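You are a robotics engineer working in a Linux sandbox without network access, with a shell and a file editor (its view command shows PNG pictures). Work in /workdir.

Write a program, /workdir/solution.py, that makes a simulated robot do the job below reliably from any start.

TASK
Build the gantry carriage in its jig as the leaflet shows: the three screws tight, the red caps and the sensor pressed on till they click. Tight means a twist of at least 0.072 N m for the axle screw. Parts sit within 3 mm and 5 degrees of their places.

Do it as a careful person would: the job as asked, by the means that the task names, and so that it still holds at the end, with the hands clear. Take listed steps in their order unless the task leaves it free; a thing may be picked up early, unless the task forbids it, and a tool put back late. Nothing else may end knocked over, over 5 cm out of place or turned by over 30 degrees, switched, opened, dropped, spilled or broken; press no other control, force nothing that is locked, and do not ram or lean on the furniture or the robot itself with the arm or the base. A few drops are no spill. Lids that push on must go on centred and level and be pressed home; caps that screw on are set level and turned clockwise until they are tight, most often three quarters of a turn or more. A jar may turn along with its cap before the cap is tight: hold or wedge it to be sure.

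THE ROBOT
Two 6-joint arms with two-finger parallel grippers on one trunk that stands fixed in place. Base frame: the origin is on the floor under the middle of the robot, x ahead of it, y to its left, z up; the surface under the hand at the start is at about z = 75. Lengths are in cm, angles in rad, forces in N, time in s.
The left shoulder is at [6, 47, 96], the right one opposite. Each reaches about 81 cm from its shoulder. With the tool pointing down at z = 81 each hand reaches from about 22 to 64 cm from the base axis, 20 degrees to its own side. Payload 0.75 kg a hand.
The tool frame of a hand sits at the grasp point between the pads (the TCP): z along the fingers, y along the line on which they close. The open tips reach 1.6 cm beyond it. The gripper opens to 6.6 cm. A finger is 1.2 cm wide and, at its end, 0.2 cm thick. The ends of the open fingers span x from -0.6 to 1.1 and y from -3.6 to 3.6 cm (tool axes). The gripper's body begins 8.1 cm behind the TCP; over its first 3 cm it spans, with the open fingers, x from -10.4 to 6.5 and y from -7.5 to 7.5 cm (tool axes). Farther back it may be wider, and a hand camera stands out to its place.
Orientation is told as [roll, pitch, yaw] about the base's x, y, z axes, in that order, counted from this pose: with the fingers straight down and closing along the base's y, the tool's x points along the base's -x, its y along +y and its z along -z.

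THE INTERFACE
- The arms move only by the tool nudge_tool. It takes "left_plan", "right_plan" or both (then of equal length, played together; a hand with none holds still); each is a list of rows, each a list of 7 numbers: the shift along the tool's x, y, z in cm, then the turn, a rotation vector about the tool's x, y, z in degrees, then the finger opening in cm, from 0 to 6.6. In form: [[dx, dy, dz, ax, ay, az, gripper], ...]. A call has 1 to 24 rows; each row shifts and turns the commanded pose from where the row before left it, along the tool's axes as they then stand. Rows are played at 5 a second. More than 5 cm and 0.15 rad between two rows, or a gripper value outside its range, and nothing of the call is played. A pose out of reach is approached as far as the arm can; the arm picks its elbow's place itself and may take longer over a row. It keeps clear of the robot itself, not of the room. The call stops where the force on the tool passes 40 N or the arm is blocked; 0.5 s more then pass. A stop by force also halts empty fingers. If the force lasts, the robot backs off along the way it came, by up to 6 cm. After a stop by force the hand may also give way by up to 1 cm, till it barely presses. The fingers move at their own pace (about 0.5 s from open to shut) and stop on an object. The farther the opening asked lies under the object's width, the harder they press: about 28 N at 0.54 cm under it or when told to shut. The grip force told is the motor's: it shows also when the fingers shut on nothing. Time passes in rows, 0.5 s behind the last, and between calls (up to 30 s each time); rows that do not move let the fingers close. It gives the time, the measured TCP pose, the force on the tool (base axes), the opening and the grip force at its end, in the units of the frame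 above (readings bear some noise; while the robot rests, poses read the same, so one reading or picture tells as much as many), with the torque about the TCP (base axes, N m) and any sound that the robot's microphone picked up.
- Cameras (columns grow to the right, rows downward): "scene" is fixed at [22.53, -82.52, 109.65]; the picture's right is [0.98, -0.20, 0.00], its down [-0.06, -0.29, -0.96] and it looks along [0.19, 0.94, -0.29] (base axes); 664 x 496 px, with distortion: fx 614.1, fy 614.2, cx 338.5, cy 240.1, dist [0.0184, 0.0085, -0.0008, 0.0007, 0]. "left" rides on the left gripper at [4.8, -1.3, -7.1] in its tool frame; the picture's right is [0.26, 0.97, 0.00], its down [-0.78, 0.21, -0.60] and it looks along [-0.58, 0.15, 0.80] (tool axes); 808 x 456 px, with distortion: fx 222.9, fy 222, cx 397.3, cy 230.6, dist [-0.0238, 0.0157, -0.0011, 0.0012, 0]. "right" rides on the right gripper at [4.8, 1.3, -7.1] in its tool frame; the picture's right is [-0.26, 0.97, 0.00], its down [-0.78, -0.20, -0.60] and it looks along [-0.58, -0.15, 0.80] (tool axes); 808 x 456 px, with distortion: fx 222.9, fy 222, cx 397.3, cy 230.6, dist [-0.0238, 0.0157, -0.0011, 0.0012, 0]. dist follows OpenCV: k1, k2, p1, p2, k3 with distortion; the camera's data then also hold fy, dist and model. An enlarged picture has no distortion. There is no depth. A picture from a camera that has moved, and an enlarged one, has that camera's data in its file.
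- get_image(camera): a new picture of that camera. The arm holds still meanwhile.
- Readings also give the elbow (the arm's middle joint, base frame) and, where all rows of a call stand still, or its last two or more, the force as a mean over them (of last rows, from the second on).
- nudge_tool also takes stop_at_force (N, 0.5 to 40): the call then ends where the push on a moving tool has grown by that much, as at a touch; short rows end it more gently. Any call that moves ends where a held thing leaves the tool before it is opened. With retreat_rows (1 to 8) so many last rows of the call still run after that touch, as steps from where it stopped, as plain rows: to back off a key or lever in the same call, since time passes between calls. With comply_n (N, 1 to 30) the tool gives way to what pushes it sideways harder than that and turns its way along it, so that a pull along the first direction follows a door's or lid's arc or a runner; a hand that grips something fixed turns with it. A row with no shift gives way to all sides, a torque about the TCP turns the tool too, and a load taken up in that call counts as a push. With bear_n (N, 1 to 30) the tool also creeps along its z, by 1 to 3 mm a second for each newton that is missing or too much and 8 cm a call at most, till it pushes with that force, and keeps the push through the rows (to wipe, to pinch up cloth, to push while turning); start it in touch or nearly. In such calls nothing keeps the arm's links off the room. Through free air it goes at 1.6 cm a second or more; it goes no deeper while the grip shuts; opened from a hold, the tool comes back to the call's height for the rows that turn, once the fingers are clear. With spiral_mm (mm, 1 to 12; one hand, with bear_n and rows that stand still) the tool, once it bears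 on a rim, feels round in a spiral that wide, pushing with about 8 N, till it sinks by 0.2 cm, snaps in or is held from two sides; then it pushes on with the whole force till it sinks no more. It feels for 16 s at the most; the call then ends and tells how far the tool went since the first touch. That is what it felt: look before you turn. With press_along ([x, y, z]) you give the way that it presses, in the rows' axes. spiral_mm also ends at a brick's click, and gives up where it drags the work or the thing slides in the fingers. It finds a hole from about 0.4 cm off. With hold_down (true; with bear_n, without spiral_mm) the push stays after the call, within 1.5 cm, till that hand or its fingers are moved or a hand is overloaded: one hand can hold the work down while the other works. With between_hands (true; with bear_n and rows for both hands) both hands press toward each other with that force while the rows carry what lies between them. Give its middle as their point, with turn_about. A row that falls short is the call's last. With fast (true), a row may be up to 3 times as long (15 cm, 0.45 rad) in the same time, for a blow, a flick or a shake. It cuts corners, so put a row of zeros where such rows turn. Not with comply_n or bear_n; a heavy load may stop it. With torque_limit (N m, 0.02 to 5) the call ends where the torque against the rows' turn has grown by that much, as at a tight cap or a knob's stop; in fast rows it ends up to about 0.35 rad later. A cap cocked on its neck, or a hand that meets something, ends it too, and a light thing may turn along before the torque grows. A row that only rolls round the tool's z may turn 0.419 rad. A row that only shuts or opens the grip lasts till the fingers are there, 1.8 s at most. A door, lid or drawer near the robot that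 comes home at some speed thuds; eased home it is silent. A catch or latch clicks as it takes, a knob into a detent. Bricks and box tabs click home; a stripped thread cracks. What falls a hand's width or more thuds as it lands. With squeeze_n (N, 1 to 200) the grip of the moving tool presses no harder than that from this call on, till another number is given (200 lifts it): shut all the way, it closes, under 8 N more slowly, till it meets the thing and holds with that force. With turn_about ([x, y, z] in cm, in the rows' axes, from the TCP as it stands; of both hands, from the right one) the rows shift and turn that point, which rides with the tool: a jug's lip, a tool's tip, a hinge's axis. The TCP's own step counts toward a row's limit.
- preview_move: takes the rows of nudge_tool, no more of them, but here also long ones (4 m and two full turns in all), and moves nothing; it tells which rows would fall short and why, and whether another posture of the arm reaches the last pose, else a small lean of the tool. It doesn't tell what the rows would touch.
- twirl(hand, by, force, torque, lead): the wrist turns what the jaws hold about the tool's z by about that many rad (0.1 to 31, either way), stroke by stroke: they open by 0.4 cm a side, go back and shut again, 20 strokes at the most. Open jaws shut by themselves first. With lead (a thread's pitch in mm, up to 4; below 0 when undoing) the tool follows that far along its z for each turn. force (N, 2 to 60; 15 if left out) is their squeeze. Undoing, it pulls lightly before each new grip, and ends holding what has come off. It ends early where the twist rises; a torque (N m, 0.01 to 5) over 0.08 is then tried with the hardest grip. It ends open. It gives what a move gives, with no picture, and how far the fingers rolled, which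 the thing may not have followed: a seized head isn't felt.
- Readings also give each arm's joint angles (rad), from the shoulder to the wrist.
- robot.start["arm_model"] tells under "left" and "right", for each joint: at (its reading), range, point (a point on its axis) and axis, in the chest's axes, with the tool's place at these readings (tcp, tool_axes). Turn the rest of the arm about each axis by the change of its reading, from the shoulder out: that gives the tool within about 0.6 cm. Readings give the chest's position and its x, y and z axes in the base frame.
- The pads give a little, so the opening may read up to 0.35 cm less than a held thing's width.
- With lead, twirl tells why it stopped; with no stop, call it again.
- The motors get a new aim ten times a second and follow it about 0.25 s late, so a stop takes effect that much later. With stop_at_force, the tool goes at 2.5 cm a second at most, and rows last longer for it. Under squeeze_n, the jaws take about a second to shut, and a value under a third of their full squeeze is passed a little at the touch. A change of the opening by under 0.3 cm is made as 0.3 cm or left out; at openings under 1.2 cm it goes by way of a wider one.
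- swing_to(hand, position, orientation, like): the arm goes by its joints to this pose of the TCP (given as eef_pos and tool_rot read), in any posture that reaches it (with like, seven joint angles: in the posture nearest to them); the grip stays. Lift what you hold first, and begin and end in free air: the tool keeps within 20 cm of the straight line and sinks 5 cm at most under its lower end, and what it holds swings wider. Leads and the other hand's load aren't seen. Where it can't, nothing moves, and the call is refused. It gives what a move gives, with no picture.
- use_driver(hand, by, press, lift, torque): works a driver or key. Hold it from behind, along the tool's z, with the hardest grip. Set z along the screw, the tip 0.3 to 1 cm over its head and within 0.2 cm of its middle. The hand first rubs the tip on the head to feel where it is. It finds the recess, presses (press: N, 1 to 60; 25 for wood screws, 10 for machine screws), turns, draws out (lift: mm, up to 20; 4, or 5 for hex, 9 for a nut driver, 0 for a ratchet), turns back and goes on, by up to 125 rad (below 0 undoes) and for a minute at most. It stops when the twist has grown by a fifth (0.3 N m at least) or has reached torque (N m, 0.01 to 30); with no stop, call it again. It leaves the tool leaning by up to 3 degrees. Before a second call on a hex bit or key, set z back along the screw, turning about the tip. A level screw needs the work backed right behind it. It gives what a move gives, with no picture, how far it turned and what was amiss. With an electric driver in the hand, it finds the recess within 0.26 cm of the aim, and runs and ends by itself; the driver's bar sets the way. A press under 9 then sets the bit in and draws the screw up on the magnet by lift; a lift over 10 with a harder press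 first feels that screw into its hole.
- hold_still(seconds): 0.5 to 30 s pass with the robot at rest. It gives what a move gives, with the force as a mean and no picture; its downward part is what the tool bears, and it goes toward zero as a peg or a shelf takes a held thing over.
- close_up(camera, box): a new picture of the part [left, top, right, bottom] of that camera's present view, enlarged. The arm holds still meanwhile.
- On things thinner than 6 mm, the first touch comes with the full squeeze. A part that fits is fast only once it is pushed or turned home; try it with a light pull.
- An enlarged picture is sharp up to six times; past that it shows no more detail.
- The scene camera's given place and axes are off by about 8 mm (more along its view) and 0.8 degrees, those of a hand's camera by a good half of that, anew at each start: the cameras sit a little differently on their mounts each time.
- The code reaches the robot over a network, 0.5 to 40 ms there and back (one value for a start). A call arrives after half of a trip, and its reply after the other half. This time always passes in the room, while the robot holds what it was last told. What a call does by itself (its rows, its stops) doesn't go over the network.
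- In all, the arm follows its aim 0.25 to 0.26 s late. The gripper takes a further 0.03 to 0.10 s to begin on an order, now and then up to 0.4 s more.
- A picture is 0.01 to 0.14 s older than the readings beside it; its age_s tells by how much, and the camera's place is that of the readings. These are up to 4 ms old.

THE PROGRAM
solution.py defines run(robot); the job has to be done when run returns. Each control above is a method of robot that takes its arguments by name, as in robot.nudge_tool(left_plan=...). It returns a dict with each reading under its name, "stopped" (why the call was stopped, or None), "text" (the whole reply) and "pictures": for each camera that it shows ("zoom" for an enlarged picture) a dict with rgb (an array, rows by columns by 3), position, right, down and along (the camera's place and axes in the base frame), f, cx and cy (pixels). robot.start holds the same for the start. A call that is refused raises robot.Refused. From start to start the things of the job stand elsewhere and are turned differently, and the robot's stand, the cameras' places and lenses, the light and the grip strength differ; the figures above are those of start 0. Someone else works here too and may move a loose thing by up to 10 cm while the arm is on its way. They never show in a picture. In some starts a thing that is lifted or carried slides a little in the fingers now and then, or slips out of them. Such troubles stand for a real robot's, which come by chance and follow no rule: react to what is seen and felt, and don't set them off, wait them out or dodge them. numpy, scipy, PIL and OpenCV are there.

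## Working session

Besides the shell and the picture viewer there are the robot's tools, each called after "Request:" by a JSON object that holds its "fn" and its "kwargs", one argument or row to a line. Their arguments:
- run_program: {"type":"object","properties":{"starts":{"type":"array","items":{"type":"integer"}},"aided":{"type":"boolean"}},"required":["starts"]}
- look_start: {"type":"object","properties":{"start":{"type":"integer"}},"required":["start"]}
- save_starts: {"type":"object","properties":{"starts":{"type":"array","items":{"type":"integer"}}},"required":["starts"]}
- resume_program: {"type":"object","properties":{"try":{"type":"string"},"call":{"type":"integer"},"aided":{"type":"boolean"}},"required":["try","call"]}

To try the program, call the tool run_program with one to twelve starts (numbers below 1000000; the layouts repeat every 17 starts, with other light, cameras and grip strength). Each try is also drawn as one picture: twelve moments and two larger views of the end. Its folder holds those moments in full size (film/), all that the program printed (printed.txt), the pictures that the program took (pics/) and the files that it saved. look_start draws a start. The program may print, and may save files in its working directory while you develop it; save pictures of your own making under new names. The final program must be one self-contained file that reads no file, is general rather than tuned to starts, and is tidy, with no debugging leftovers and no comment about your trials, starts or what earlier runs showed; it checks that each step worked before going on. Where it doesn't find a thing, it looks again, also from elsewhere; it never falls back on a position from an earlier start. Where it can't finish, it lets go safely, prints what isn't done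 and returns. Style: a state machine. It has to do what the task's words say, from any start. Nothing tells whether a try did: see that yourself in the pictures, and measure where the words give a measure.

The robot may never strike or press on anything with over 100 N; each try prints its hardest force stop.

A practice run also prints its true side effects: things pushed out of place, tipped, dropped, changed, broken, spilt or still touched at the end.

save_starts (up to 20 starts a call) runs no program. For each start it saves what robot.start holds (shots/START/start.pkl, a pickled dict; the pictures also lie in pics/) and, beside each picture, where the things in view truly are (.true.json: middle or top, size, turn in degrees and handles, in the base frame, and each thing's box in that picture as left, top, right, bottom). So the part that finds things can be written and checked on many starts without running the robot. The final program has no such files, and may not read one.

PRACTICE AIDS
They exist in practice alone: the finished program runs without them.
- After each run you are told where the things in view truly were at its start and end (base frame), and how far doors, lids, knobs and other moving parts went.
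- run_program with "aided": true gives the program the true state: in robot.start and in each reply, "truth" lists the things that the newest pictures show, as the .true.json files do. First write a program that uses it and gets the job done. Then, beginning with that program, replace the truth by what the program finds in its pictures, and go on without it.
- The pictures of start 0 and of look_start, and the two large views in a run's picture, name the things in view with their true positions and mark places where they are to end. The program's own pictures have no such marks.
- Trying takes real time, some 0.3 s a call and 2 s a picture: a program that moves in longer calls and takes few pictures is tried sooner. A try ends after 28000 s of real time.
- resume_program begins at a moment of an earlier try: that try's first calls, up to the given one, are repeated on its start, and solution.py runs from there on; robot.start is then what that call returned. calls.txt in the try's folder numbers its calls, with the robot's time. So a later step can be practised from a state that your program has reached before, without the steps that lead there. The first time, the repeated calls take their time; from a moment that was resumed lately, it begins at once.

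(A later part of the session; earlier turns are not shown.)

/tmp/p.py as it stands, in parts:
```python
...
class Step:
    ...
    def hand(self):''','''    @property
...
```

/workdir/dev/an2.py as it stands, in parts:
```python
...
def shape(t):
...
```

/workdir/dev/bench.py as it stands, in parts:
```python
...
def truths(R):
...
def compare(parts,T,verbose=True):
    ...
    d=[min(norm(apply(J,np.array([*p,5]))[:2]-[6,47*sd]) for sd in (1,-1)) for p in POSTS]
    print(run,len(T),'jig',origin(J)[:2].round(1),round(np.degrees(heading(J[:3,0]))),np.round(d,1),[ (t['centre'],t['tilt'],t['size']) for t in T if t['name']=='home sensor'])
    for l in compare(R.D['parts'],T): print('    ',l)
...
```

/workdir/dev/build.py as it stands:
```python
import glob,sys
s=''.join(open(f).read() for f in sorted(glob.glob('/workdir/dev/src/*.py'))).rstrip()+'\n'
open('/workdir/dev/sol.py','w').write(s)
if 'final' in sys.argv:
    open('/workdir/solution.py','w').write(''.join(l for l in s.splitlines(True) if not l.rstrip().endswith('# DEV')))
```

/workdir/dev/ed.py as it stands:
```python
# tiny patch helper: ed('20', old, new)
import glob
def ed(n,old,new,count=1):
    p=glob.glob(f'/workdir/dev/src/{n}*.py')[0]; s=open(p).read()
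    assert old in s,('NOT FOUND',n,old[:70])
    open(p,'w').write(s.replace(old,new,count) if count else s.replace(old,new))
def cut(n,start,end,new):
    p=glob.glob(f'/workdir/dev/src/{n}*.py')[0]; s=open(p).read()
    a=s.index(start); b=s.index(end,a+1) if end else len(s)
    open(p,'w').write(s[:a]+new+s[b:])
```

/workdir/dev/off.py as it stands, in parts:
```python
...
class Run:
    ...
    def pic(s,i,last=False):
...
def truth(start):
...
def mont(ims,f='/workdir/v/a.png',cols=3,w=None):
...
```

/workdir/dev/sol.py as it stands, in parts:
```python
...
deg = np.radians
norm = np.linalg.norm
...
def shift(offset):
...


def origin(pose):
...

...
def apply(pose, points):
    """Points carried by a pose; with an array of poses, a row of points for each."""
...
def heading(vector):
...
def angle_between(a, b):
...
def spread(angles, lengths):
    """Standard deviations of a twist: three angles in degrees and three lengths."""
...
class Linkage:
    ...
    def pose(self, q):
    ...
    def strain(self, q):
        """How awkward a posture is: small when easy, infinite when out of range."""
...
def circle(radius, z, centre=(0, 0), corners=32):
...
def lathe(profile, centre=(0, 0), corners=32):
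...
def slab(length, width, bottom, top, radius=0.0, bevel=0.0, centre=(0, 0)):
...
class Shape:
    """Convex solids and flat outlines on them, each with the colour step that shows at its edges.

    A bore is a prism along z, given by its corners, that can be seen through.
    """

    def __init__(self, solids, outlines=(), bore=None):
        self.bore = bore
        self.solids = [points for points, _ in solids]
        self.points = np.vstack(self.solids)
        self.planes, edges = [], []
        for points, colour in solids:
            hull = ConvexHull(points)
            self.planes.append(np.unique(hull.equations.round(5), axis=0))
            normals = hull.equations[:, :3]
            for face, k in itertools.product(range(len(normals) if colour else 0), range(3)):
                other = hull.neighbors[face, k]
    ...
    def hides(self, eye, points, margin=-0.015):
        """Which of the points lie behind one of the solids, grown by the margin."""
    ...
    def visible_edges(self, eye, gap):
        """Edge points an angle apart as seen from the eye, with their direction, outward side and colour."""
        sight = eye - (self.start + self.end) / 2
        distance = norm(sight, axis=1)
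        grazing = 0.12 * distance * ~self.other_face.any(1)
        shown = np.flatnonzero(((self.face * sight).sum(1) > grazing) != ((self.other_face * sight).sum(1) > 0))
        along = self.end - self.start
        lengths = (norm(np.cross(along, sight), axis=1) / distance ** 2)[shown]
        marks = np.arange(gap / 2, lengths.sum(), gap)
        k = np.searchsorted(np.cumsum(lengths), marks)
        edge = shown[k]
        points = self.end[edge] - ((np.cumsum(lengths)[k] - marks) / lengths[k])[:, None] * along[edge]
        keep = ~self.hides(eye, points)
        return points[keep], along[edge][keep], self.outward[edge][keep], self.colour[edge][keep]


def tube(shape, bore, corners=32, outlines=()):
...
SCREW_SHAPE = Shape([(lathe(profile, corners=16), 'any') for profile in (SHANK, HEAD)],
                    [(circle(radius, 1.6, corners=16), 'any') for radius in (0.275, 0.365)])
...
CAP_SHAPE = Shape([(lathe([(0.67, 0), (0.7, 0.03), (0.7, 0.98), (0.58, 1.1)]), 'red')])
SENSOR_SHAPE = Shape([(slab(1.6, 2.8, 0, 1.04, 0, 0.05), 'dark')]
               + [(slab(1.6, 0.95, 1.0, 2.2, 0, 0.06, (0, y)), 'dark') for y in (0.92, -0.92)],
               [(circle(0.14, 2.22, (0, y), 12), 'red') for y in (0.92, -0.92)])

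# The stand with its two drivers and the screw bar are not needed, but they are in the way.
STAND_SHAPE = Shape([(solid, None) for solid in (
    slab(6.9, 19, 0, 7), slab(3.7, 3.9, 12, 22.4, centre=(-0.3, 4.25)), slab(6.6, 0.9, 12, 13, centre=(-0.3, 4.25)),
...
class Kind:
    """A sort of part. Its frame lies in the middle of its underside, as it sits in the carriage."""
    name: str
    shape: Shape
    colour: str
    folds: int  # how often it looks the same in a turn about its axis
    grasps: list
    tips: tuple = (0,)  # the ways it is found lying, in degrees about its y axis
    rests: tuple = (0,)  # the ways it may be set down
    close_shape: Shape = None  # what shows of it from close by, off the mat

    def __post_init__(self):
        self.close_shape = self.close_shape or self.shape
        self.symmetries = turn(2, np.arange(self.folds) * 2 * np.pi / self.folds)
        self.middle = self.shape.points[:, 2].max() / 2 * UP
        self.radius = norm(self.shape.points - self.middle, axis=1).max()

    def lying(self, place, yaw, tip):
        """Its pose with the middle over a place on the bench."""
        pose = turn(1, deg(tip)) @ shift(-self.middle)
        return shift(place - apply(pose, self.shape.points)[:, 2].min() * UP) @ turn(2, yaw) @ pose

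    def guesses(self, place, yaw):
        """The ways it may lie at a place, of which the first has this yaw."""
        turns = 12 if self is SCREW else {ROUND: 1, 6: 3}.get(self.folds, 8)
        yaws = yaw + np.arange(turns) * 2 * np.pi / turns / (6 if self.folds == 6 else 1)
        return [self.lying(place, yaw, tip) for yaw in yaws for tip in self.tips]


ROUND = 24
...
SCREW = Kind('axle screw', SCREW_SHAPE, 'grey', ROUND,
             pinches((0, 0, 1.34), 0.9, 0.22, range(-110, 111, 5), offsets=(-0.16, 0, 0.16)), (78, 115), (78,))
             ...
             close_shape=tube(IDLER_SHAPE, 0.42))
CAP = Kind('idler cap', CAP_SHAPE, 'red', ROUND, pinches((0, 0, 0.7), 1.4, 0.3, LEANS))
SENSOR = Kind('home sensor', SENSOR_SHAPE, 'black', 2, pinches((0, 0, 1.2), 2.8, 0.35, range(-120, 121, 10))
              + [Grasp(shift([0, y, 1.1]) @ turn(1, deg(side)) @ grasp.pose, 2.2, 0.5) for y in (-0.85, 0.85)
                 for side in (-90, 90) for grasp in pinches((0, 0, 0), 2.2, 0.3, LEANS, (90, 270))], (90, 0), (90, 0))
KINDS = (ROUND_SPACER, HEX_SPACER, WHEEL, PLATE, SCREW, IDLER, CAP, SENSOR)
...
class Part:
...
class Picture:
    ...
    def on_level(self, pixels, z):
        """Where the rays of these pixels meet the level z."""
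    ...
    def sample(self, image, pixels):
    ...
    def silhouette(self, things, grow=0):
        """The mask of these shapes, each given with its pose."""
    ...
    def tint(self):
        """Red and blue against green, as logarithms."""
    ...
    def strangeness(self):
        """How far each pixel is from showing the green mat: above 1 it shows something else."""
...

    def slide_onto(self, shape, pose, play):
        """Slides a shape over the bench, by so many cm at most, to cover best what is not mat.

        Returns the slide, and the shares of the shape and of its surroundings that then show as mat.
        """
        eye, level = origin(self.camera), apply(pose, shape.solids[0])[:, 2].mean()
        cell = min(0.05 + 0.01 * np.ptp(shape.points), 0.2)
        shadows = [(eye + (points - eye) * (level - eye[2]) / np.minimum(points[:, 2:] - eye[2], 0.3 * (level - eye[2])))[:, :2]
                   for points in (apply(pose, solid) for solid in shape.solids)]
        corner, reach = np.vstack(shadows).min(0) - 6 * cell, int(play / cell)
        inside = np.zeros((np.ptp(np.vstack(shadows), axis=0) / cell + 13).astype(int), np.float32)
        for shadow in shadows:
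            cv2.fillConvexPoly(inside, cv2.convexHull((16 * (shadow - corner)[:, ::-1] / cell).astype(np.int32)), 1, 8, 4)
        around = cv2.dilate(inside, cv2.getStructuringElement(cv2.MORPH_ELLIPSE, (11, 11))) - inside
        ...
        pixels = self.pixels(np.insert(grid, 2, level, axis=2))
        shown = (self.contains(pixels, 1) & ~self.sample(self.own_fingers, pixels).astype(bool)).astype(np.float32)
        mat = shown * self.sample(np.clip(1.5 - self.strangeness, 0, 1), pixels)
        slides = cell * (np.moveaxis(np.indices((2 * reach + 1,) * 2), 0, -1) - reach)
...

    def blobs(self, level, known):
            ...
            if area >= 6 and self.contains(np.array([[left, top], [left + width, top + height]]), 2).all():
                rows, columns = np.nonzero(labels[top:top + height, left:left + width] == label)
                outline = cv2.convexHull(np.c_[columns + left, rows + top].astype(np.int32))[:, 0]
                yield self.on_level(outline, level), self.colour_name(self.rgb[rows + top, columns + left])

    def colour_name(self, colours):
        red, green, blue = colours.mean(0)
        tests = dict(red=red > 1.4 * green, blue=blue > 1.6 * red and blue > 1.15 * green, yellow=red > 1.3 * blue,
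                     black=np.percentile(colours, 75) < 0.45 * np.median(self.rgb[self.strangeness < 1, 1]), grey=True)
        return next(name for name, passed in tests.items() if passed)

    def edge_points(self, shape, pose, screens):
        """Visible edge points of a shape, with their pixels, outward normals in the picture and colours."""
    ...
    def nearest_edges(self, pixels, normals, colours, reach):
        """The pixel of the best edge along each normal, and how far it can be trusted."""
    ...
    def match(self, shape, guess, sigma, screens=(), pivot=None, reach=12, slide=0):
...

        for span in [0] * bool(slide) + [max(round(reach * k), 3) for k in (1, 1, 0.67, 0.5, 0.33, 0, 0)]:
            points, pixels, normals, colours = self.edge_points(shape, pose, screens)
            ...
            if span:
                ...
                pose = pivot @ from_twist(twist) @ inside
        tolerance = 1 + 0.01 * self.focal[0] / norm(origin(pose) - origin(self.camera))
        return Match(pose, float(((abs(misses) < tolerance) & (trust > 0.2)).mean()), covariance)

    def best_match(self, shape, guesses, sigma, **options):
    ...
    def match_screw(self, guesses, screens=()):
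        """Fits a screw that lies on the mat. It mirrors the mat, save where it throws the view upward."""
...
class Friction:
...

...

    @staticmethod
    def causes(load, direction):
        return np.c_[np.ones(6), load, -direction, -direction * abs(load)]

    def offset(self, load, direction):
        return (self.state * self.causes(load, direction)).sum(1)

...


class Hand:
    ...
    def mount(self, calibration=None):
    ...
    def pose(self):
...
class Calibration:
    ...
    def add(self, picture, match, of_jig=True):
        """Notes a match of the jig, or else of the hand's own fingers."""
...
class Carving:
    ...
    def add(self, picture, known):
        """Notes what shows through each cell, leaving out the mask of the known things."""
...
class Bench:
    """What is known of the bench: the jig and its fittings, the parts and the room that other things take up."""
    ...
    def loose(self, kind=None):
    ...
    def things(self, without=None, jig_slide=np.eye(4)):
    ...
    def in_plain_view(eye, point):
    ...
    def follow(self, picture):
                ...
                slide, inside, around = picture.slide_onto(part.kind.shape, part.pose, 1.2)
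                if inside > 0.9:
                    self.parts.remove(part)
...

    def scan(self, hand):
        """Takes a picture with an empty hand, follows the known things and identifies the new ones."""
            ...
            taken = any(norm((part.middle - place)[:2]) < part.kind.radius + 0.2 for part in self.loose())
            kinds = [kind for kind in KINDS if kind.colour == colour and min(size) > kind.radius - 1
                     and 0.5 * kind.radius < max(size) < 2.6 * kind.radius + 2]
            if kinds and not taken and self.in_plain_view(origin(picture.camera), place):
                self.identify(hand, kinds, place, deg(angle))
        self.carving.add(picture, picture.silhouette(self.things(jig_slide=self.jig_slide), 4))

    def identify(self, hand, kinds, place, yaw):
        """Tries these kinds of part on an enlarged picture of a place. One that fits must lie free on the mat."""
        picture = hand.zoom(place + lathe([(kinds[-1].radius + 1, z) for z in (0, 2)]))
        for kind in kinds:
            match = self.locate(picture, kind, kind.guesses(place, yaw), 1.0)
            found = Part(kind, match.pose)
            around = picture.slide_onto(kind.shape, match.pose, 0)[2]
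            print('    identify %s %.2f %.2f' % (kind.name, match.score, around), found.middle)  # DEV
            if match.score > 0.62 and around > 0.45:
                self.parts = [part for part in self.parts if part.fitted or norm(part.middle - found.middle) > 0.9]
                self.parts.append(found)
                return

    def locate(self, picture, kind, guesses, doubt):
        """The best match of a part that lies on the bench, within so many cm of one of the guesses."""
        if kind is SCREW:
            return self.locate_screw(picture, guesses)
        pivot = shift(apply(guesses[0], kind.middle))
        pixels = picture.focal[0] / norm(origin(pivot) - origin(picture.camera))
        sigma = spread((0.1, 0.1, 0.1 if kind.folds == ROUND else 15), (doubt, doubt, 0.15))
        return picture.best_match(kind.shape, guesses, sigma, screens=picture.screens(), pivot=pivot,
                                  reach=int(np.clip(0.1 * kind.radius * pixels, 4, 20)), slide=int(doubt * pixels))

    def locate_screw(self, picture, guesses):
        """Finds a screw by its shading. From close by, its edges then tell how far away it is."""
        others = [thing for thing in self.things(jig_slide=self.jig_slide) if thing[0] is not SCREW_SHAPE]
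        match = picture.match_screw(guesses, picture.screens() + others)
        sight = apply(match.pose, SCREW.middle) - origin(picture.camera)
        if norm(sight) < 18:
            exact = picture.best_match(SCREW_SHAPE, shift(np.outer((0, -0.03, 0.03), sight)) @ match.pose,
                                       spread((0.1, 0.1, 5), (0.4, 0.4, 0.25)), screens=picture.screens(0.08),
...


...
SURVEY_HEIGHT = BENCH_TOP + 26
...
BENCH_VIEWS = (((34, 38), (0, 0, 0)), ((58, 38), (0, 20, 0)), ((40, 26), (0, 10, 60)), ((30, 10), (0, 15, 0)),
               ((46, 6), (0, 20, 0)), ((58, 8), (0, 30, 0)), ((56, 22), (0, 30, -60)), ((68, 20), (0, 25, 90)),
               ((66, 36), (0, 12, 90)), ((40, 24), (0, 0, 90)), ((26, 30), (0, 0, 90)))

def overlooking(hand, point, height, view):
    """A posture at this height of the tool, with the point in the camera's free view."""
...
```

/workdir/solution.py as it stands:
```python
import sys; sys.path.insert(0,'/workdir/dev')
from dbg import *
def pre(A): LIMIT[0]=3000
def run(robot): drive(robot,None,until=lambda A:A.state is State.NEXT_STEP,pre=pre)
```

View /workdir/v/a.png

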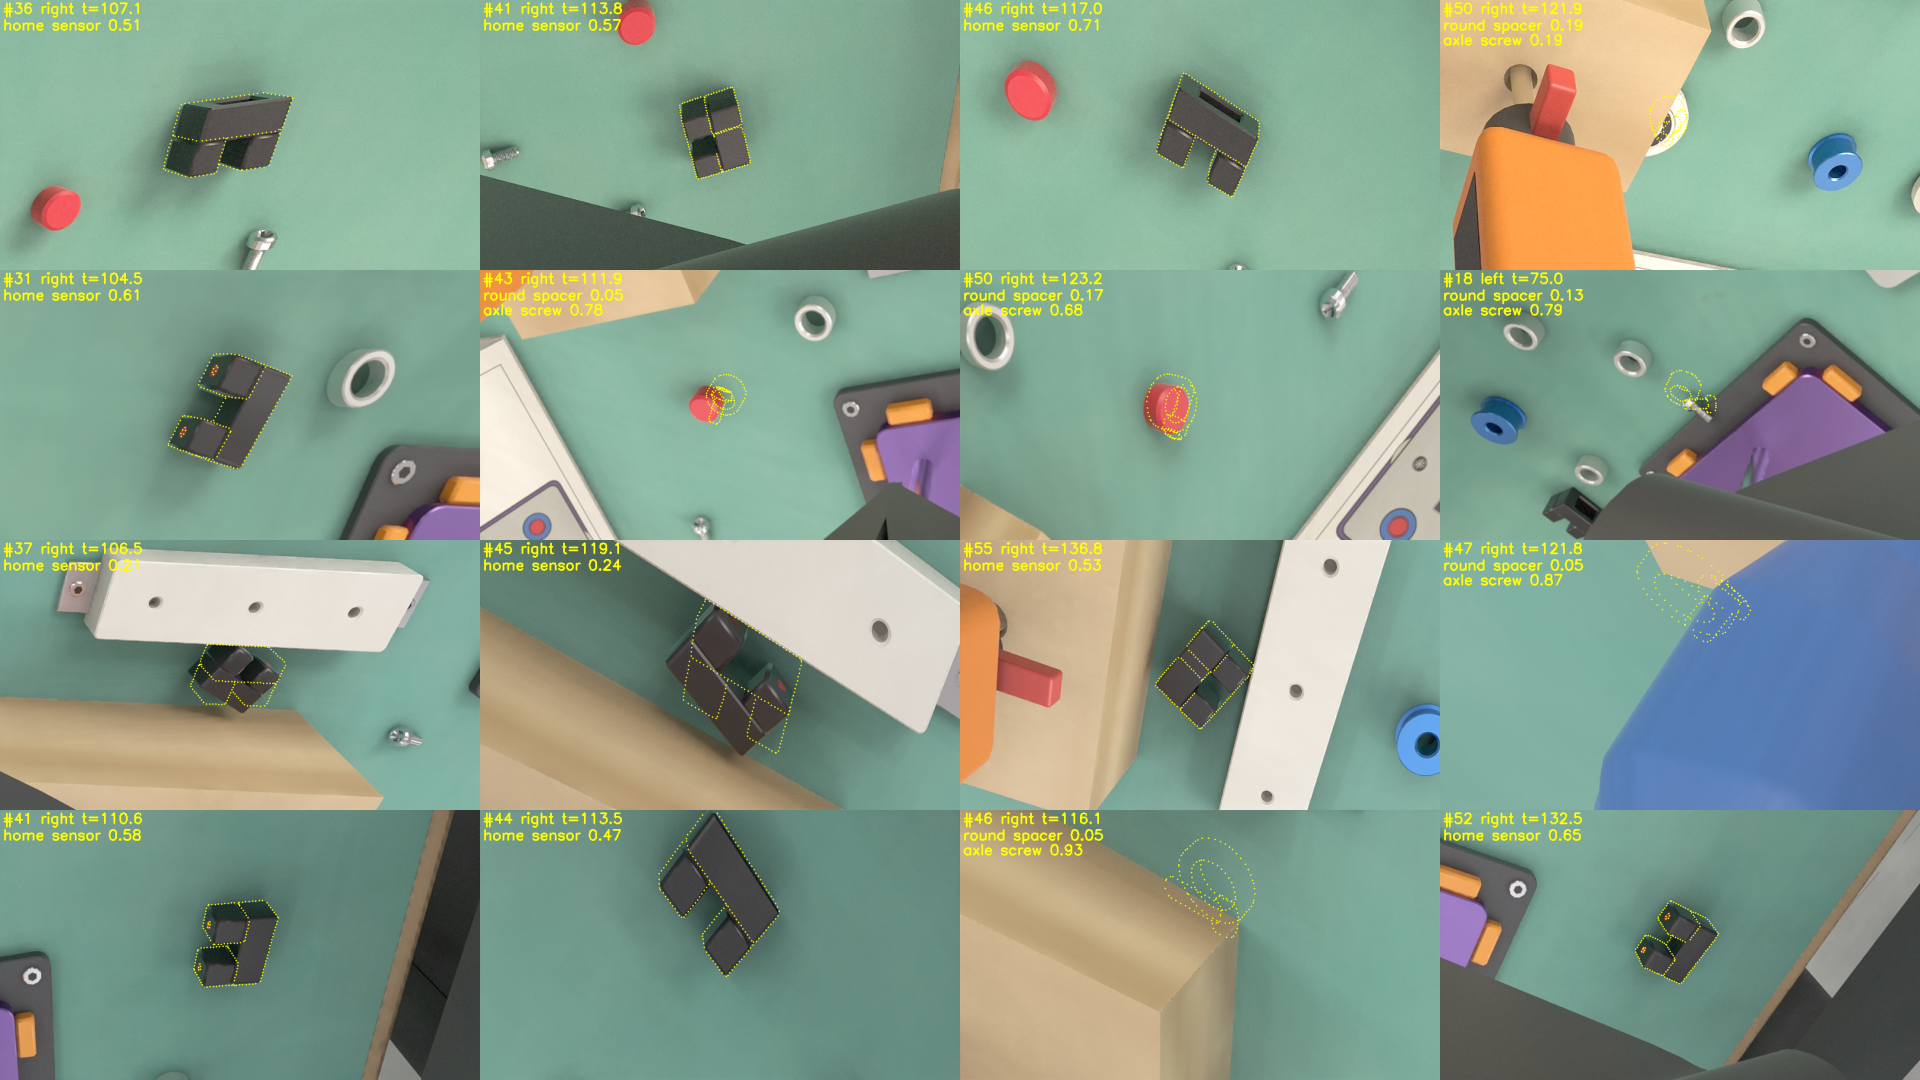

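```bash
cd /workdir/dev; cat > p3.py <<'EOF'
from ed import *
ed('20','''    A bore is a prism along z, given by its corners, that can be seen through.
    """

    def __init__(self, solids, outlines=(), bore=None):
        self.bore = bore
''','''    A bore is a prism along z, given by its corners, that can be seen through. The solids of a plain shape do not
    stand out against each other.
    """

    def __init__(self, solids, outlines=(), bore=None, plain=False):
        self.bore, self.plain = bore, plain
''')
ed('20','''        keep = ~self.hides(eye, points)
''','''        keep = ~self.hides(eye, points)
        if self.plain:
            keep &= ~(self.other_face[edge].any(1) & self.hides(eye, 2 * (points + 0.1 * self.outward[edge]) - eye))
''')
ed('20',"""'red') for y in (0.92, -0.92)])""","""'red') for y in (0.92, -0.92)], plain=True)""")
cut('60','            kinds = [kind for kind in KINDS if kind.colour','        self.carving.add(picture, pic','''            kinds = [kind for kind in KINDS if colour in (kind.colour, 'grey') and min(size) > kind.radius - 1
                     and 0.5 * kind.radius < max(size) < 2.6 * kind.radius + 2]
            if kinds and not taken and self.in_plain_view(origin(picture.camera), place):
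                self.identify(hand, kinds, place, deg(angle))
''')
cut('60','    def identify(self','    def locate_screw','''    def identify(self, hand, kinds, place, yaw):
        """Tries these kinds of part on an enlarged picture of a place. One that fits must lie free on the mat."""
        picture = hand.zoom(place + lathe([(max(kind.radius for kind in kinds) + 1, z) for z in (0, 2)]))
        unknown = ~picture.silhouette(self.things(jig_slide=self.jig_slide) + picture.screens())
        for kind in kinds:
            if picture.colour_name(unknown & picture.silhouette([(kind.shape, kind.guesses(place, yaw)[0])])) != kind.colour:
                continue
            match = self.locate(picture, kind, kind.guesses(place, yaw), 1.0)
            found = Part(kind, match.pose)
            around = picture.slide_onto(kind.shape, match.pose, 0)[2]
            print('    identify %s %.2f %.2f' % (kind.name, match.score, around), found.middle)  # DEV
            if match.score > 0.62 and around > 0.45:
                self.parts = [part for part in self.parts if part.fitted or norm(part.middle - found.middle) > 0.9]
                self.parts.append(found)
                return

    def locate(self, picture, kind, guesses, doubt, part=None):
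        """The best match of a part that lies on the bench, within so many cm of one of the guesses."""
        others = [(shape, pose, 0.1) for shape, pose in self.things(part, self.jig_slide)
                  if not (kind is SCREW and shape is SCREW_SHAPE)]
        if kind is SCREW:
            return self.locate_screw(picture, guesses, others)
        pivot = shift(apply(guesses[0], kind.middle))
        pixels = picture.focal[0] / norm(origin(pivot) - origin(picture.camera))
        sigma = spread((0.1, 0.1, 0.1 if kind.folds == ROUND else 15), (doubt, doubt, 0.15))
        screens = picture.screens() + [other for other in others if other[0] in self.fittings]
        return picture.best_match(kind.shape, guesses, sigma, screens=screens, pivot=pivot,
                                  reach=int(np.clip(0.1 * kind.radius * pixels, 4, 20)), slide=int(doubt * pixels))

''')
cut('60','    def locate_screw','        sight = apply','''    @staticmethod
    def locate_screw(picture, guesses, others):
        """Finds a screw by its shading. From close by, its edges then tell how far away it is."""
        match = picture.match_screw(guesses, picture.screens() + others)
''')
ed('60','if inside > 0.9:','if inside > 0.96:')
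cut('30','                rows, columns = np.nonzero(labels','        tests = dict(','''                rows, columns = np.nonzero(labels[top:top + height, left:left + width] == label)
                outline = cv2.convexHull(np.c_[columns + left, rows + top].astype(np.int32))[:, 0]
                yield self.on_level(outline, level), self.colour_name((rows + top, columns + left))

    def colour_name(self, region):
        """The colour of what is not mat in a region of the picture."""
        colours = self.rgb[region][self.strangeness[region] > 1]
        if not len(colours):
            return None
        red, green, blue = colours.mean(0)
''')
ed('80','((66, 36), (0, 12, 90)),','((66, 36), (0, 12, 90)), ((64, -2), (0, 32, 90)),')
EOF
python3 p3.py; python3 build.py; cat > v2.py <<'EOF'
from bench import *
# redo identifications offline on the saved zooms
for run in sys.argv[1:]:
    R=Run(run); B=Bench(R.D['jig']); out=[]
    import sol; sol.print=lambda *a: out.append(' '.join(map(str,a)).replace('    identify ','').replace('  ',' '))
    I=[i for i,p in enumerate(R.L) if p['cal'].any()]
    def zoom(points):
        c=np.mean(points,0); best=None
        for j in range(i+1,len(R.L)):
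            if np.any(R.L[j]['data'].get('dist',0)): break
            Z=R.pic(j); d=norm(Z.pixels(c)-Z.size/2)
            if best is None or d<best[0]: best=(d,Z,j)
        if best is None or best[0]>200: raise KeyError
        out.append('#%d'%best[2]); return best[1]
    idf=B.identify
    def identify(*a):
        try: idf(*a)
        except KeyError: out.append('nozoom %s'%a[2][:2].round())
    B.identify=identify
    for i in I:
        if np.any(R.L[i]['data'].get('dist',0)):
            P=R.pic(i); P.hand.look=lambda:P; P.hand.zoom=zoom; B.scan(P.hand)
    print(run,[len(B.loose(k)) for k in KINDS],compare([(p.kind.name,p.pose) for p in B.parts if p.kind not in(CAP,SENSOR)],[t for t in truths(R) if t['name'] not in('idler cap','home sensor')]))
    print('   ',[o for o in out if 'sensor' in o or 'nozoom' in o])
h=R.H['left']
for place,view in BENCH_VIEWS[-3:]:
    q=overlooking(h,np.r_[place,75],SURVEY_HEIGHT,view); print(place,q,h.arm.strain(q),origin(h.arm.pose(q)@h.mount()))
EOF
python3 v2.py 049_start{105,110,112,11,115,116,117,111}
```

```text
049_start105 [4, 2, 2, 1, 3, 2, 2, 1] ['MISS guide wheel [61.3 -7.4]']
    ['home sensor 0.68 0.99 [ 32.7 -16.35 75.36]']
049_start110 [4, 2, 3, 1, 3, 2, 2, 1] ['MISS round spacer [43.1 35.2]', 'MISS round spacer [60.3 -3.8]', 'MISS round spacer [ 64.5 -14.7]', 'MISS hexagon spacer [ 59.3 -10.9]', 'MISS guide wheel [44.8 10. ]', 'MISS guide wheel [52.5 18.8]', 'MISS guide wheel [54.9  5.8]', 'MISS tool plate [38.1 24.1]', 'MISS axle screw [30.3  8.3]', 'FALSE tool plate [39.1 23.4] near tool plate 1.2', 'FALSE round spacer [44.3 34.4] near round spacer 1.4', 'FALSE guide wheel [53.6 17.8] near guide wheel 1.5', 'FALSE axle screw [31.  7.] near axle screw 1.5', 'FALSE guide wheel [45.5  8.9] near guide wheel 1.3', 'FALSE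 guide wheel [55.4  4.5] near guide wheel 1.4', 'FALSE round spacer [60.9 -5. ] near round spacer 1.3', 'FALSE hexagon spacer [ 59.6 -12.1] near hexagon spacer 1.2', 'FALSE round spacer [ 64.9 -16. ] near round spacer 1.4']
    ['home sensor 0.78 0.99 [ 35.23 -26.13 75.16]', 'home sensor 0.00 0.22 [ 47.51 -15.27 75.83]']
049_start112 [4, 2, 3, 1, 3, 2, 2, 1] ['MISS axle screw [32.1 -9.8]', 'FALSE axle screw [ 31.  -10.2] near axle screw 1.2']
    ['home sensor 0.64 0.92 [ 31.33 -23.22 75.33]', 'nozoom [ 53. -18.]']
049_start11 [4, 2, 3, 1, 3, 2, 2, 1] []
    ['home sensor 0.87 1.00 [54.64 8.54 75.41]']
049_start115 [4, 2, 3, 1, 3, 2, 2, 1] []
    ['home sensor 0.83 0.98 [ 42.05 -18.56 75.39]', 'home sensor 0.00 0.37 [ 45.63 -15.07 75.85]']
049_start116 [4, 2, 3, 1, 3, 2, 2, 0] []
    ['home sensor 0.30 0.22 [ 46.34 -19.06 75.82]', 'home sensor 0.28 0.53 [ 46.03 -18.64 75.69]', 'home sensor 0.62 0.36 [ 46.02 -18.71 75.39]', 'home sensor 0.17 0.43 [ 45.38 -18.32 76.12]', 'home sensor 0.50 0.73 [ 45.84 -18.62 75.69]']
049_start117 [4, 2, 3, 1, 2, 2, 2, 1] ['MISS axle screw [ 39.1 -35.6]']
    ['home sensor 0.76 0.80 [ 46.39 -18.08 75.52]']
049_start111 [4, 2, 3, 1, 3, 2, 2, 1] []
    ['home sensor 0.79 0.99 [ 25.  -15.99 75.44]']
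(64, -2) [ 0.71  0.54  1.05 -0.01  0.99 -1.56] 0.16581505590224507 [ 51.89  14.04 106.36]
(40, 24) [ 0.62  0.22  1.45 -0.    1.47 -1.55] 0.11966869287667897 [ 42.23  27.29 108.1 ]
(26, 30) [ 0.74 -0.26  2.02 -0.    1.38 -1.53] 0.11770152969605432 [ 28.57  33.03 108.1 ]
```

```bash
cd /workdir/dev; cat > v3.py <<'EOF'
from bench import *
ims=[]
for run,idx in (('049_start105',(36,41,46)),('049_start112',(31,57)),('049_start111',(44,)),('049_start116',(41,43,55))):
    R=Run(run); B=Bench(R.D['jig'])
    for i in idx:
        P=R.pic(i); f=max(R.L[i]['fits'],key=lambda f:f[2]); place=np.r_[apply(f[1],SENSOR.middle)[:2],B.level]
        m=B.locate(P,SENSOR,SENSOR.guesses(place,0),1.0)
        im=(255*(P.data['rgb']/255.)**0.5).astype('u1'); c=P.pixels(apply(m.pose,SENSOR.middle)); s=int(2.6*P.focal[0]/norm(origin(P.camera)-place))
        k=480/(2*s); M=np.array([[k,0,240-k*c[0]],[0,k,240-k*c[1]]]); im=cv2.warpAffine(im,M,(480,480),flags=cv2.INTER_CUBIC)
        pts,px,n,col=P.edge_points(SENSOR_SHAPE,m.pose,()); tg,tr=P.nearest_edges(px,n,col,3); ok=(abs(((tg-px)*n).sum(1))<1.4)&(tr>0.2)
        for u,o in zip(px,ok): cv2.circle(im,tuple((M@[*u,1]).round().astype(int).tolist()),2,(255,255,0) if o else (255,0,0),-1)
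        cv2.putText(im,'%d %.2f z%.2f'%(i,m.score,apply(m.pose,SENSOR.middle)[2]-B.level),(5,22),0,.8,(255,255,0),2); ims.append(im)
mont(ims,cols=3,w=480)
R=Run('049_start117')
for i,p in enumerate(R.L):
    for n,pose,sc in p['fits']:
        if n=='axle screw' and sc>0.6:
            P=R.pic(i); reg=P.silhouette([(ROUND_SPACER_SHAPE,shift(origin(pose)*[1,1,0]+[0,0,75]))]); c=P.rgb[reg][P.strangeness[reg]>1]; print(i,origin(pose),sc,P.colour_name(reg),c.mean(0))
EOF
python3 v3.py
```

```text
35 [ 39.22 -39.79  76.14] 0.8783810213208199 grey [115.28 123.21 117.14]
36 [ 39.61 -35.18  75.33] 0.9713404765352607 grey [164.97 170.88 165.07]
40 [ 23.41 -18.58  75.33] 0.964021809399128 grey [153.56 164.09 159.85]
44 [ 59.83 -36.85  75.33] 0.670808419585228 yellow [237.46 196.57 141.06]
47 [ 54.09 -13.53  75.33] 0.6389350146055222 red [228.36  70.61  73.05]
49 [ 44.44 -23.99  76.14] 0.6822564452886581 yellow [90.73 68.04 52.91]
```

View /workdir/v/a.png

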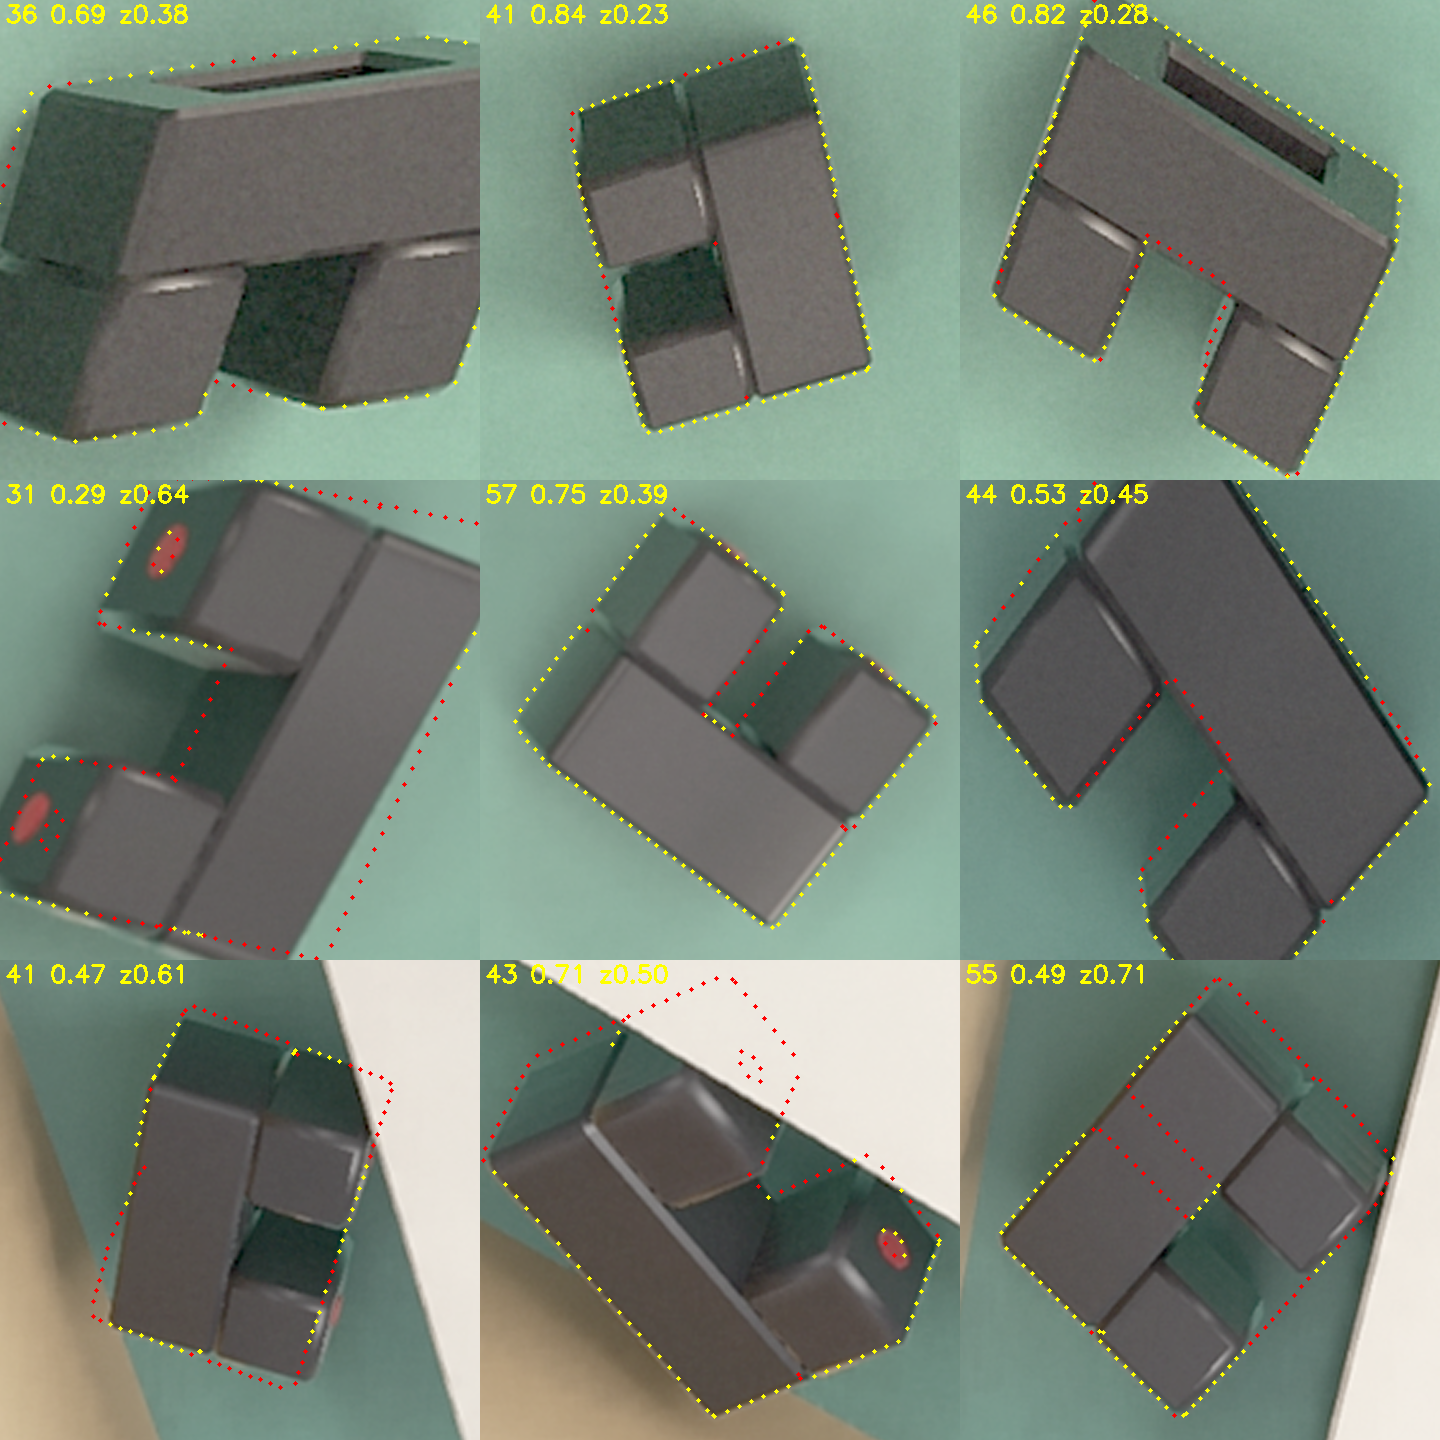

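```bash
cd /workdir/dev; python3 - <<'EOF'
from bench import *
for s in range(17):
    for t in truth(s):
        if t['name']=='home sensor': print(s,{k:t[k] for k in t if k not in('box',)})
import sol
D=[]
for run,idx in (('049_start105',(36,41,46)),('049_start112',(31,41,57)),('049_start111',(41,44,52)),('049_start116',(41,43,45,55))):
    R=Run(run); B=Bench(R.D['jig'])
    for i in idx:
        P=R.pic(i); P.tool; f=max(R.L[i]['fits'],key=lambda f:f[2]); D.append((P,B,np.r_[apply(f[1],SENSOR.middle)[:2],B.level]))
def model(L,H,T,b,w,bev,col):
    U=np.array([(-1,0,0),(1,0,0),(1,0,H),(1,-w,H),(1,-w,b),(-1,w,b),(-1,w,H),(-1,0,H)]); U=np.c_[U[:,0]*L/2+U[:,1],U[:,2]]
    faces=[(np.c_[np.full(8,s*T/2),U[::s]],'any') for s in (1,-1)]
    return Shape([(slab(T,L,0,b,0,bev),col)]+[(slab(T,w,b-0.05,H,0,bev,(0,y)),col) for y in ((L-w)/2,(w-L)/2)],faces+[(circle(0.14,H+0.01,(0,y),12),'red') for y in ((L-w)/2,(w-L)/2)],plain=True)
for pars in ((2.8,2.2,1.6,1.0,0.9,0.05,None),(2.76,2.16,1.6,0.98,0.87,0.05,None),(2.72,2.14,1.6,0.97,0.85,0.05,None)):
    SENSOR.shape=model(*pars); out=''
    for P,B,place in D:
        m=B.locate(P,SENSOR,[SENSOR.lying(place,deg(y),90) for y in range(0,360,30)],1.0); out+=' %.2f/%.1f'%(m.score,apply(m.pose,SENSOR.middle)[2]-B.level)
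    print(pars,out)
EOF
```

```text
(2.8, 2.2, 1.6, 1.0, 0.9, 0.05, None)  0.33/0.8 0.63/0.4 0.35/0.7 0.45/0.9 0.76/0.7 0.64/0.5 0.50/0.8 0.66/0.6 0.64/0.7 0.53/0.5 0.59/0.5 0.64/0.6 0.56/0.6
(2.76, 2.16, 1.6, 0.98, 0.87, 0.05, None)  0.43/0.7 0.59/0.9 0.53/0.9 0.20/0.8 0.73/1.1 0.65/0.9 0.47/0.7 0.59/1.0 0.62/0.9 0.66/0.6 0.64/0.7 0.64/0.9 0.66/0.4
(2.72, 2.14, 1.6, 0.97, 0.85, 0.05, None)  0.55/1.1 0.70/1.0 0.31/0.8 0.35/1.0 0.75/1.4 0.69/1.0 0.50/0.8 0.67/0.5 0.64/0.4 0.68/0.9 0.63/0.9 0.59/1.2 0.66/0.7
```

```bash
cd /workdir/dev; cat > p4.py <<'EOF'
from ed import *
ed('20','''A bore is a prism along z, given by its corners, that can be seen through. The solids of a plain shape do not
    stand out against each other.''','''A bore is a prism along z, given by its corners, that can be seen through. The solids of a plain shape do not
    stand out against each other. Blur tells how far an edge may show beside its place.''')
ed('20','plain=False):','plain=False, blur=0.01):')
ed('20','self.bore, self.plain = bore, plain','self.bore, self.plain, self.blur = bore, plain, blur')
ed('30','''        for span in [0] * bool(slide) + [max(round(reach * k), 3) for k''','''        blur = shape.blur * self.focal[0] / norm(origin(guess) - origin(self.camera))
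        for span in [0] * bool(slide) + [max(round(reach * k), 3, int(2 + blur)) for k''')
ed('30','''        tolerance = 1 + 0.01 * self.focal[0] / norm(origin(pose) - origin(self.camera))
''','')
ed('30','(abs(misses) < tolerance)','(abs(misses) < 1 + blur)')
EOF
python3 p4.py; python3 build.py; python3 - <<'EOF'
from bench import *
import sol
D=[]
for run,idx in (('049_start105',(36,41,46)),('049_start112',(31,41,57)),('049_start111',(41,44,52)),('049_start116',(41,43,45,55))):
    R=Run(run); B=Bench(R.D['jig'])
    for i in idx:
        P=R.pic(i); P.tool; f=max(R.L[i]['fits'],key=lambda f:f[2]); D.append((P,B,np.r_[apply(f[1],SENSOR.middle)[:2],B.level]))
def model(L,H,T,b,w,bev,col,blur,face):
    U=np.array([(-1,0,0),(1,0,0),(1,0,H),(1,-w,H),(1,-w,b),(-1,w,b),(-1,w,H),(-1,0,H)]); U=np.c_[U[:,0]*L/2+U[:,1],U[:,2]]
    faces=[(np.c_[np.full(8,s*T/2),U[::s]],face) for s in (1,-1)] if face else []
    return Shape([(slab(T,L,0,b,0,bev),col)]+[(slab(T,w,b-0.05,H,0,bev,(0,y)),col) for y in ((L-w)/2,(w-L)/2)],faces+[(circle(0.14,H+0.01,(0,y),12),'red') for y in ((L-w)/2,(w-L)/2)],plain=True,blur=blur)
for pars in ((2.8,2.2,1.6,1.0,0.9,0.05,'dark',0.06,None),(2.76,2.16,1.56,0.98,0.87,0.05,'dark',0.06,None),(2.76,2.16,1.56,0.98,0.87,0.05,'dark',0.06,'any'),(2.76,2.16,1.56,0.98,0.87,0.05,None,0.06,'any')):
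    SENSOR.shape=model(*pars); out=''
    for P,B,place in D:
        M=[B.locate(P,SENSOR,[SENSOR.lying(place,deg(y),90)],1.0) for y in range(0,360,20)]
        m=max(M,key=lambda m:m.score); o=max((k.score for k in M if angle_between(k.pose[:3,2],m.pose[:3,2])>0.5),default=0)
        out+=' %.2f,%.2f/%.1f/%.0f'%(m.score,o,apply(m.pose,SENSOR.middle)[2]-B.level,np.degrees(heading(m.pose[:3,2])))
    print(pars,'\n',out)
EOF
```

```text
(2.8, 2.2, 1.6, 1.0, 0.9, 0.05, 'dark', 0.06, None) 
  0.82,0.67/0.4/10 0.82,0.77/0.3/10 0.84,0.65/0.3/10 0.86,0.67/0.2/-103 0.71,0.57/0.4/-103 0.81,0.72/0.4/-103 0.87,0.70/0.4/-6 0.60,0.38/0.5/-6 0.84,0.74/0.4/-6 0.82,0.71/0.4/152 0.82,0.64/0.4/152 0.35,0.31/0.7/-23 0.54,0.40/0.7/-28
(2.76, 2.16, 1.56, 0.98, 0.87, 0.05, 'dark', 0.06, None) 
  0.80,0.48/0.2/9 0.82,0.80/0.6/10 0.84,0.64/0.7/10 0.85,0.67/0.7/-103 0.74,0.56/0.8/-103 0.80,0.73/0.8/-103 0.85,0.70/0.8/-6 0.65,0.57/0.8/-6 0.82,0.71/0.8/-6 0.95,0.83/0.5/152 0.81,0.66/0.7/152 0.39,0.29/0.5/-31 0.53,0.39/0.9/-28
(2.76, 2.16, 1.56, 0.98, 0.87, 0.05, 'dark', 0.06, 'any') 
  0.65,0.59/0.7/12 0.84,0.72/0.7/10 0.76,0.62/0.8/10 0.83,0.60/0.8/-103 0.82,0.59/1.0/-103 0.86,0.71/0.8/-103 0.75,0.63/0.7/-6 0.72,0.62/1.0/-6 0.84,0.71/0.8/-6 0.77,0.49/0.6/-28 0.74,0.55/0.7/152 0.51,0.41/0.8/153 0.68,0.64/0.7/153
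(2.76, 2.16, 1.56, 0.98, 0.87, 0.05, None, 0.06, 'any') 
  0.53,0.53/0.6/-170 0.83,0.63/0.8/10 0.77,0.59/1.0/10 0.81,0.52/1.0/-103 0.92,0.64/1.1/-103 0.93,0.69/0.8/-103 0.67,0.49/0.8/-6 0.82,0.64/0.7/-7 0.80,0.73/0.9/-6 0.72,0.53/0.7/-27 0.70,0.49/0.7/152 0.60,0.48/0.9/156 0.81,0.73/0.5/153
```

```bash
cd /workdir/dev; cat > p5.py <<'EOF'
from ed import *
cut('20','SENSOR_SHAPE = ','\n# The stand','''SENSOR_SHAPE = Shape([(slab(1.56, 2.76, 0, 0.98, 0, 0.05), 'dark')]
                     + [(slab(1.56, 0.87, 0.93, 2.16, 0, 0.05, (0, y)), 'dark') for y in (0.945, -0.945)],
                     [(circle(0.14, 2.17, (0, y), 12), 'red') for y in (0.945, -0.945)], plain=True, blur=0.06)
''')
cut('30','    def slide_onto(','        corner, reach','''    def slide_onto(self, shape, pose, play, glossy=False):
        """Slides a shape over the bench, by so many cm at most, to cover best what is not mat.

        Of a glossy shape only the top counts, for its sides mirror the mat. Returns the slide, and the shares of the
        shape and of its surroundings that then show as mat.
        """
        eye, solids = origin(self.camera), [apply(pose, solid) for solid in shape.solids]
        green = -0.75 - 5 * self.tint[..., 0] if glossy else 1.5 - self.strangeness
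        for points in solids if glossy else ():
            points[:, 2] = points[:, 2].max()
        level, cell = solids[0][:, 2].mean(), min(0.05 + 0.01 * np.ptp(shape.points), 0.2)
        shadows = [(eye + (points - eye) * (level - eye[2]) / np.minimum(points[:, 2:] - eye[2], 0.3 * (level - eye[2])))[:, :2]
                   for points in solids]
''')
ed('30','self.sample(np.clip(1.5 - self.strangeness, 0, 1), pixels)','np.clip(self.sample(green, pixels), 0, 1)')
ed('25',"turns = 12 if self is SCREW else {ROUND: 1, 6: 3}.get(self.folds, 8)","turns = {SCREW: 12, SENSOR: 20}.get(self) or {ROUND: 1, 6: 3}.get(self.folds, 8)")
cut('60','        pivot = shift(apply(guesses[0], kind.middle))','    @staticmethod\n    def locate_screw','''        if kind is SENSOR:
            slides = [picture.slide_onto(kind.shape, guess, doubt, glossy=True) for guess in guesses]
            best = np.argmax([around - 2 * inside for _, inside, around in slides])
            guesses, doubt = [shift(slides[best][0]) @ guesses[best]], 0.15
        pivot = shift(apply(guesses[0], kind.middle))
        pixels = picture.focal[0] / norm(origin(pivot) - origin(picture.camera))
        sigma = spread((0.1, 0.1, 0.1 if kind.folds == ROUND else 15), (doubt, doubt, 0.15))
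        screens = picture.screens() + [other for other in others if other[0] in self.fittings]
        return picture.best_match(kind.shape, guesses, sigma, screens=screens, pivot=pivot,
                                  reach=int(np.clip(0.1 * kind.radius * pixels, 4, 20)), slide=int(doubt * pixels))

''')
ed('60','''            if match.score > 0.62 and around > 0.45:''','''            if match.score > kind.least_score and around > 0.35:''')
ed('25','''    close_shape: Shape = None  # what shows of it from close by, off the mat
''','''    close_shape: Shape = None  # what shows of it from close by, off the mat
    least_score: float = 0.62  # how well a picture must match for it to count as found
''')
ed('25','(90, 0), (90, 0))','(90, 0), (90, 0),\n              least_score=0.45)')
EOF
python3 p5.py; python3 build.py; python3 - <<'EOF'
from bench import *
out=''
for run,idx in (('049_start105',(36,41,46)),('049_start112',(31,41,57)),('049_start111',(41,44,52)),('049_start116',(37,41,43,45,55))):
    R=Run(run); B=Bench(R.D['jig'])
    for i in idx:
        P=R.pic(i); f=max(R.L[i]['fits'],key=lambda f:f[2]); place=np.r_[apply(f[1],SENSOR.middle)[:2],B.level]
        G=SENSOR.guesses(place,0); t0=time.time(); m=B.locate(P,SENSOR,G,1.0); S=np.array([P.slide_onto(SENSOR_SHAPE,g,1.0,True)[1:] for g in G]); v=S[:,1]-2*S[:,0]; b=v.argmax()
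        o=max(x for x,g in zip(v,G) if angle_between(g[:3,2],G[b][:3,2])>0.7)
        print(i,'%.2f z%.1f yaw %.0f'%(m.score,apply(m.pose,SENSOR.middle)[2]-B.level,np.degrees(heading(m.pose[:3,2]))),'%.2f %.2f'%(v[b],o),S[b],apply(m.pose,SENSOR.middle)[:2],'%.1fs'%(time.time()-t0))
EOF
python3 v2.py 049_start{117,116}; grep -A3 "#3[5-6]" ../runs/049_start117/log.txt | cut -c1-90
```

```text
36 0.40 z0.6 yaw 2 0.65 0.38 [0.08 0.8 ] [ 32.6  -16.55] 0.2s
41 0.83 z0.7 yaw 10 0.70 0.31 [0.1  0.89] [ 32.81 -16.65] 0.2s
46 0.84 z0.7 yaw 10 0.64 0.54 [0.1  0.84] [ 32.96 -16.53] 0.2s
31 0.85 z0.7 yaw -103 0.77 0.43 [0.06 0.89] [ 31.31 -23.44] 0.2s
41 0.74 z0.8 yaw -103 0.77 0.40 [0.07 0.92] [ 31.31 -23.66] 0.2s
57 0.79 z0.8 yaw -103 0.80 0.38 [0.06 0.93] [ 31.35 -23.62] 0.2s
41 0.86 z0.8 yaw -6 0.73 0.34 [0.07 0.88] [ 25.13 -16.2 ] 0.2s
44 0.47 z0.5 yaw -2 0.70 0.39 [0.1  0.91] [ 25.26 -16.24] 0.2s
52 0.83 z0.8 yaw -6 0.71 0.32 [0.08 0.87] [ 25.15 -16.22] 0.2s
37 0.36 z0.8 yaw 162 0.41 0.36 [0.05 0.5 ] [ 45.76 -18.52] 0.2s
41 0.93 z0.6 yaw 152 0.56 0.27 [0.07 0.71] [ 45.93 -18.58] 0.2s
43 0.79 z0.7 yaw 152 0.42 0.25 [0.05 0.51] [ 45.75 -18.72] 0.2s
45 0.51 z0.8 yaw 153 0.57 0.29 [0.08 0.73] [ 45.91 -18.5 ] 0.2s
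55 0.55 z0.9 yaw 152 0.64 0.35 [0.1  0.83] [ 45.82 -18.68] 0.2s
049_start117 [4, 2, 3, 1, 2, 2, 2, 1] ['MISS axle screw [ 39.1 -35.6]']
    ['home sensor 0.97 0.80 [ 46.32 -18.11 75.63]']
049_start116 [4, 2, 3, 1, 3, 2, 2, 1] []
    ['home sensor 0.35 0.44 [ 45.76 -18.52 75.78]', 'home sensor 0.92 0.60 [ 45.91 -18.61 75.7 ]']
(64, -2) [ 0.7   0.55  1.04 -0.    1.   -1.57] 0.18919621381244894 [ 52.21  13.62 105.54]
(40, 24) [ 0.61  0.23  1.44 -0.    1.47 -1.56] 0.1213878411989656 [ 42.17  27.21 107.25]
(26, 30) [ 0.72 -0.26  2.01 -0.    1.38 -1.55] 0.12033450296545588 [ 28.51  32.95 107.25]
      pic #35
    identify round spacer 0.10 0.92 [ 37.98 -40.67  75.59]
    identify axle screw 0.88 0.99 [ 38.86 -40.43  75.8 ]
      pic #36
    identify round spacer 0.12 0.96 [ 38.78 -34.61  75.58]
    identify axle screw 0.97 1.00 [ 38.83 -35.15  75.49]
      pic #37
```

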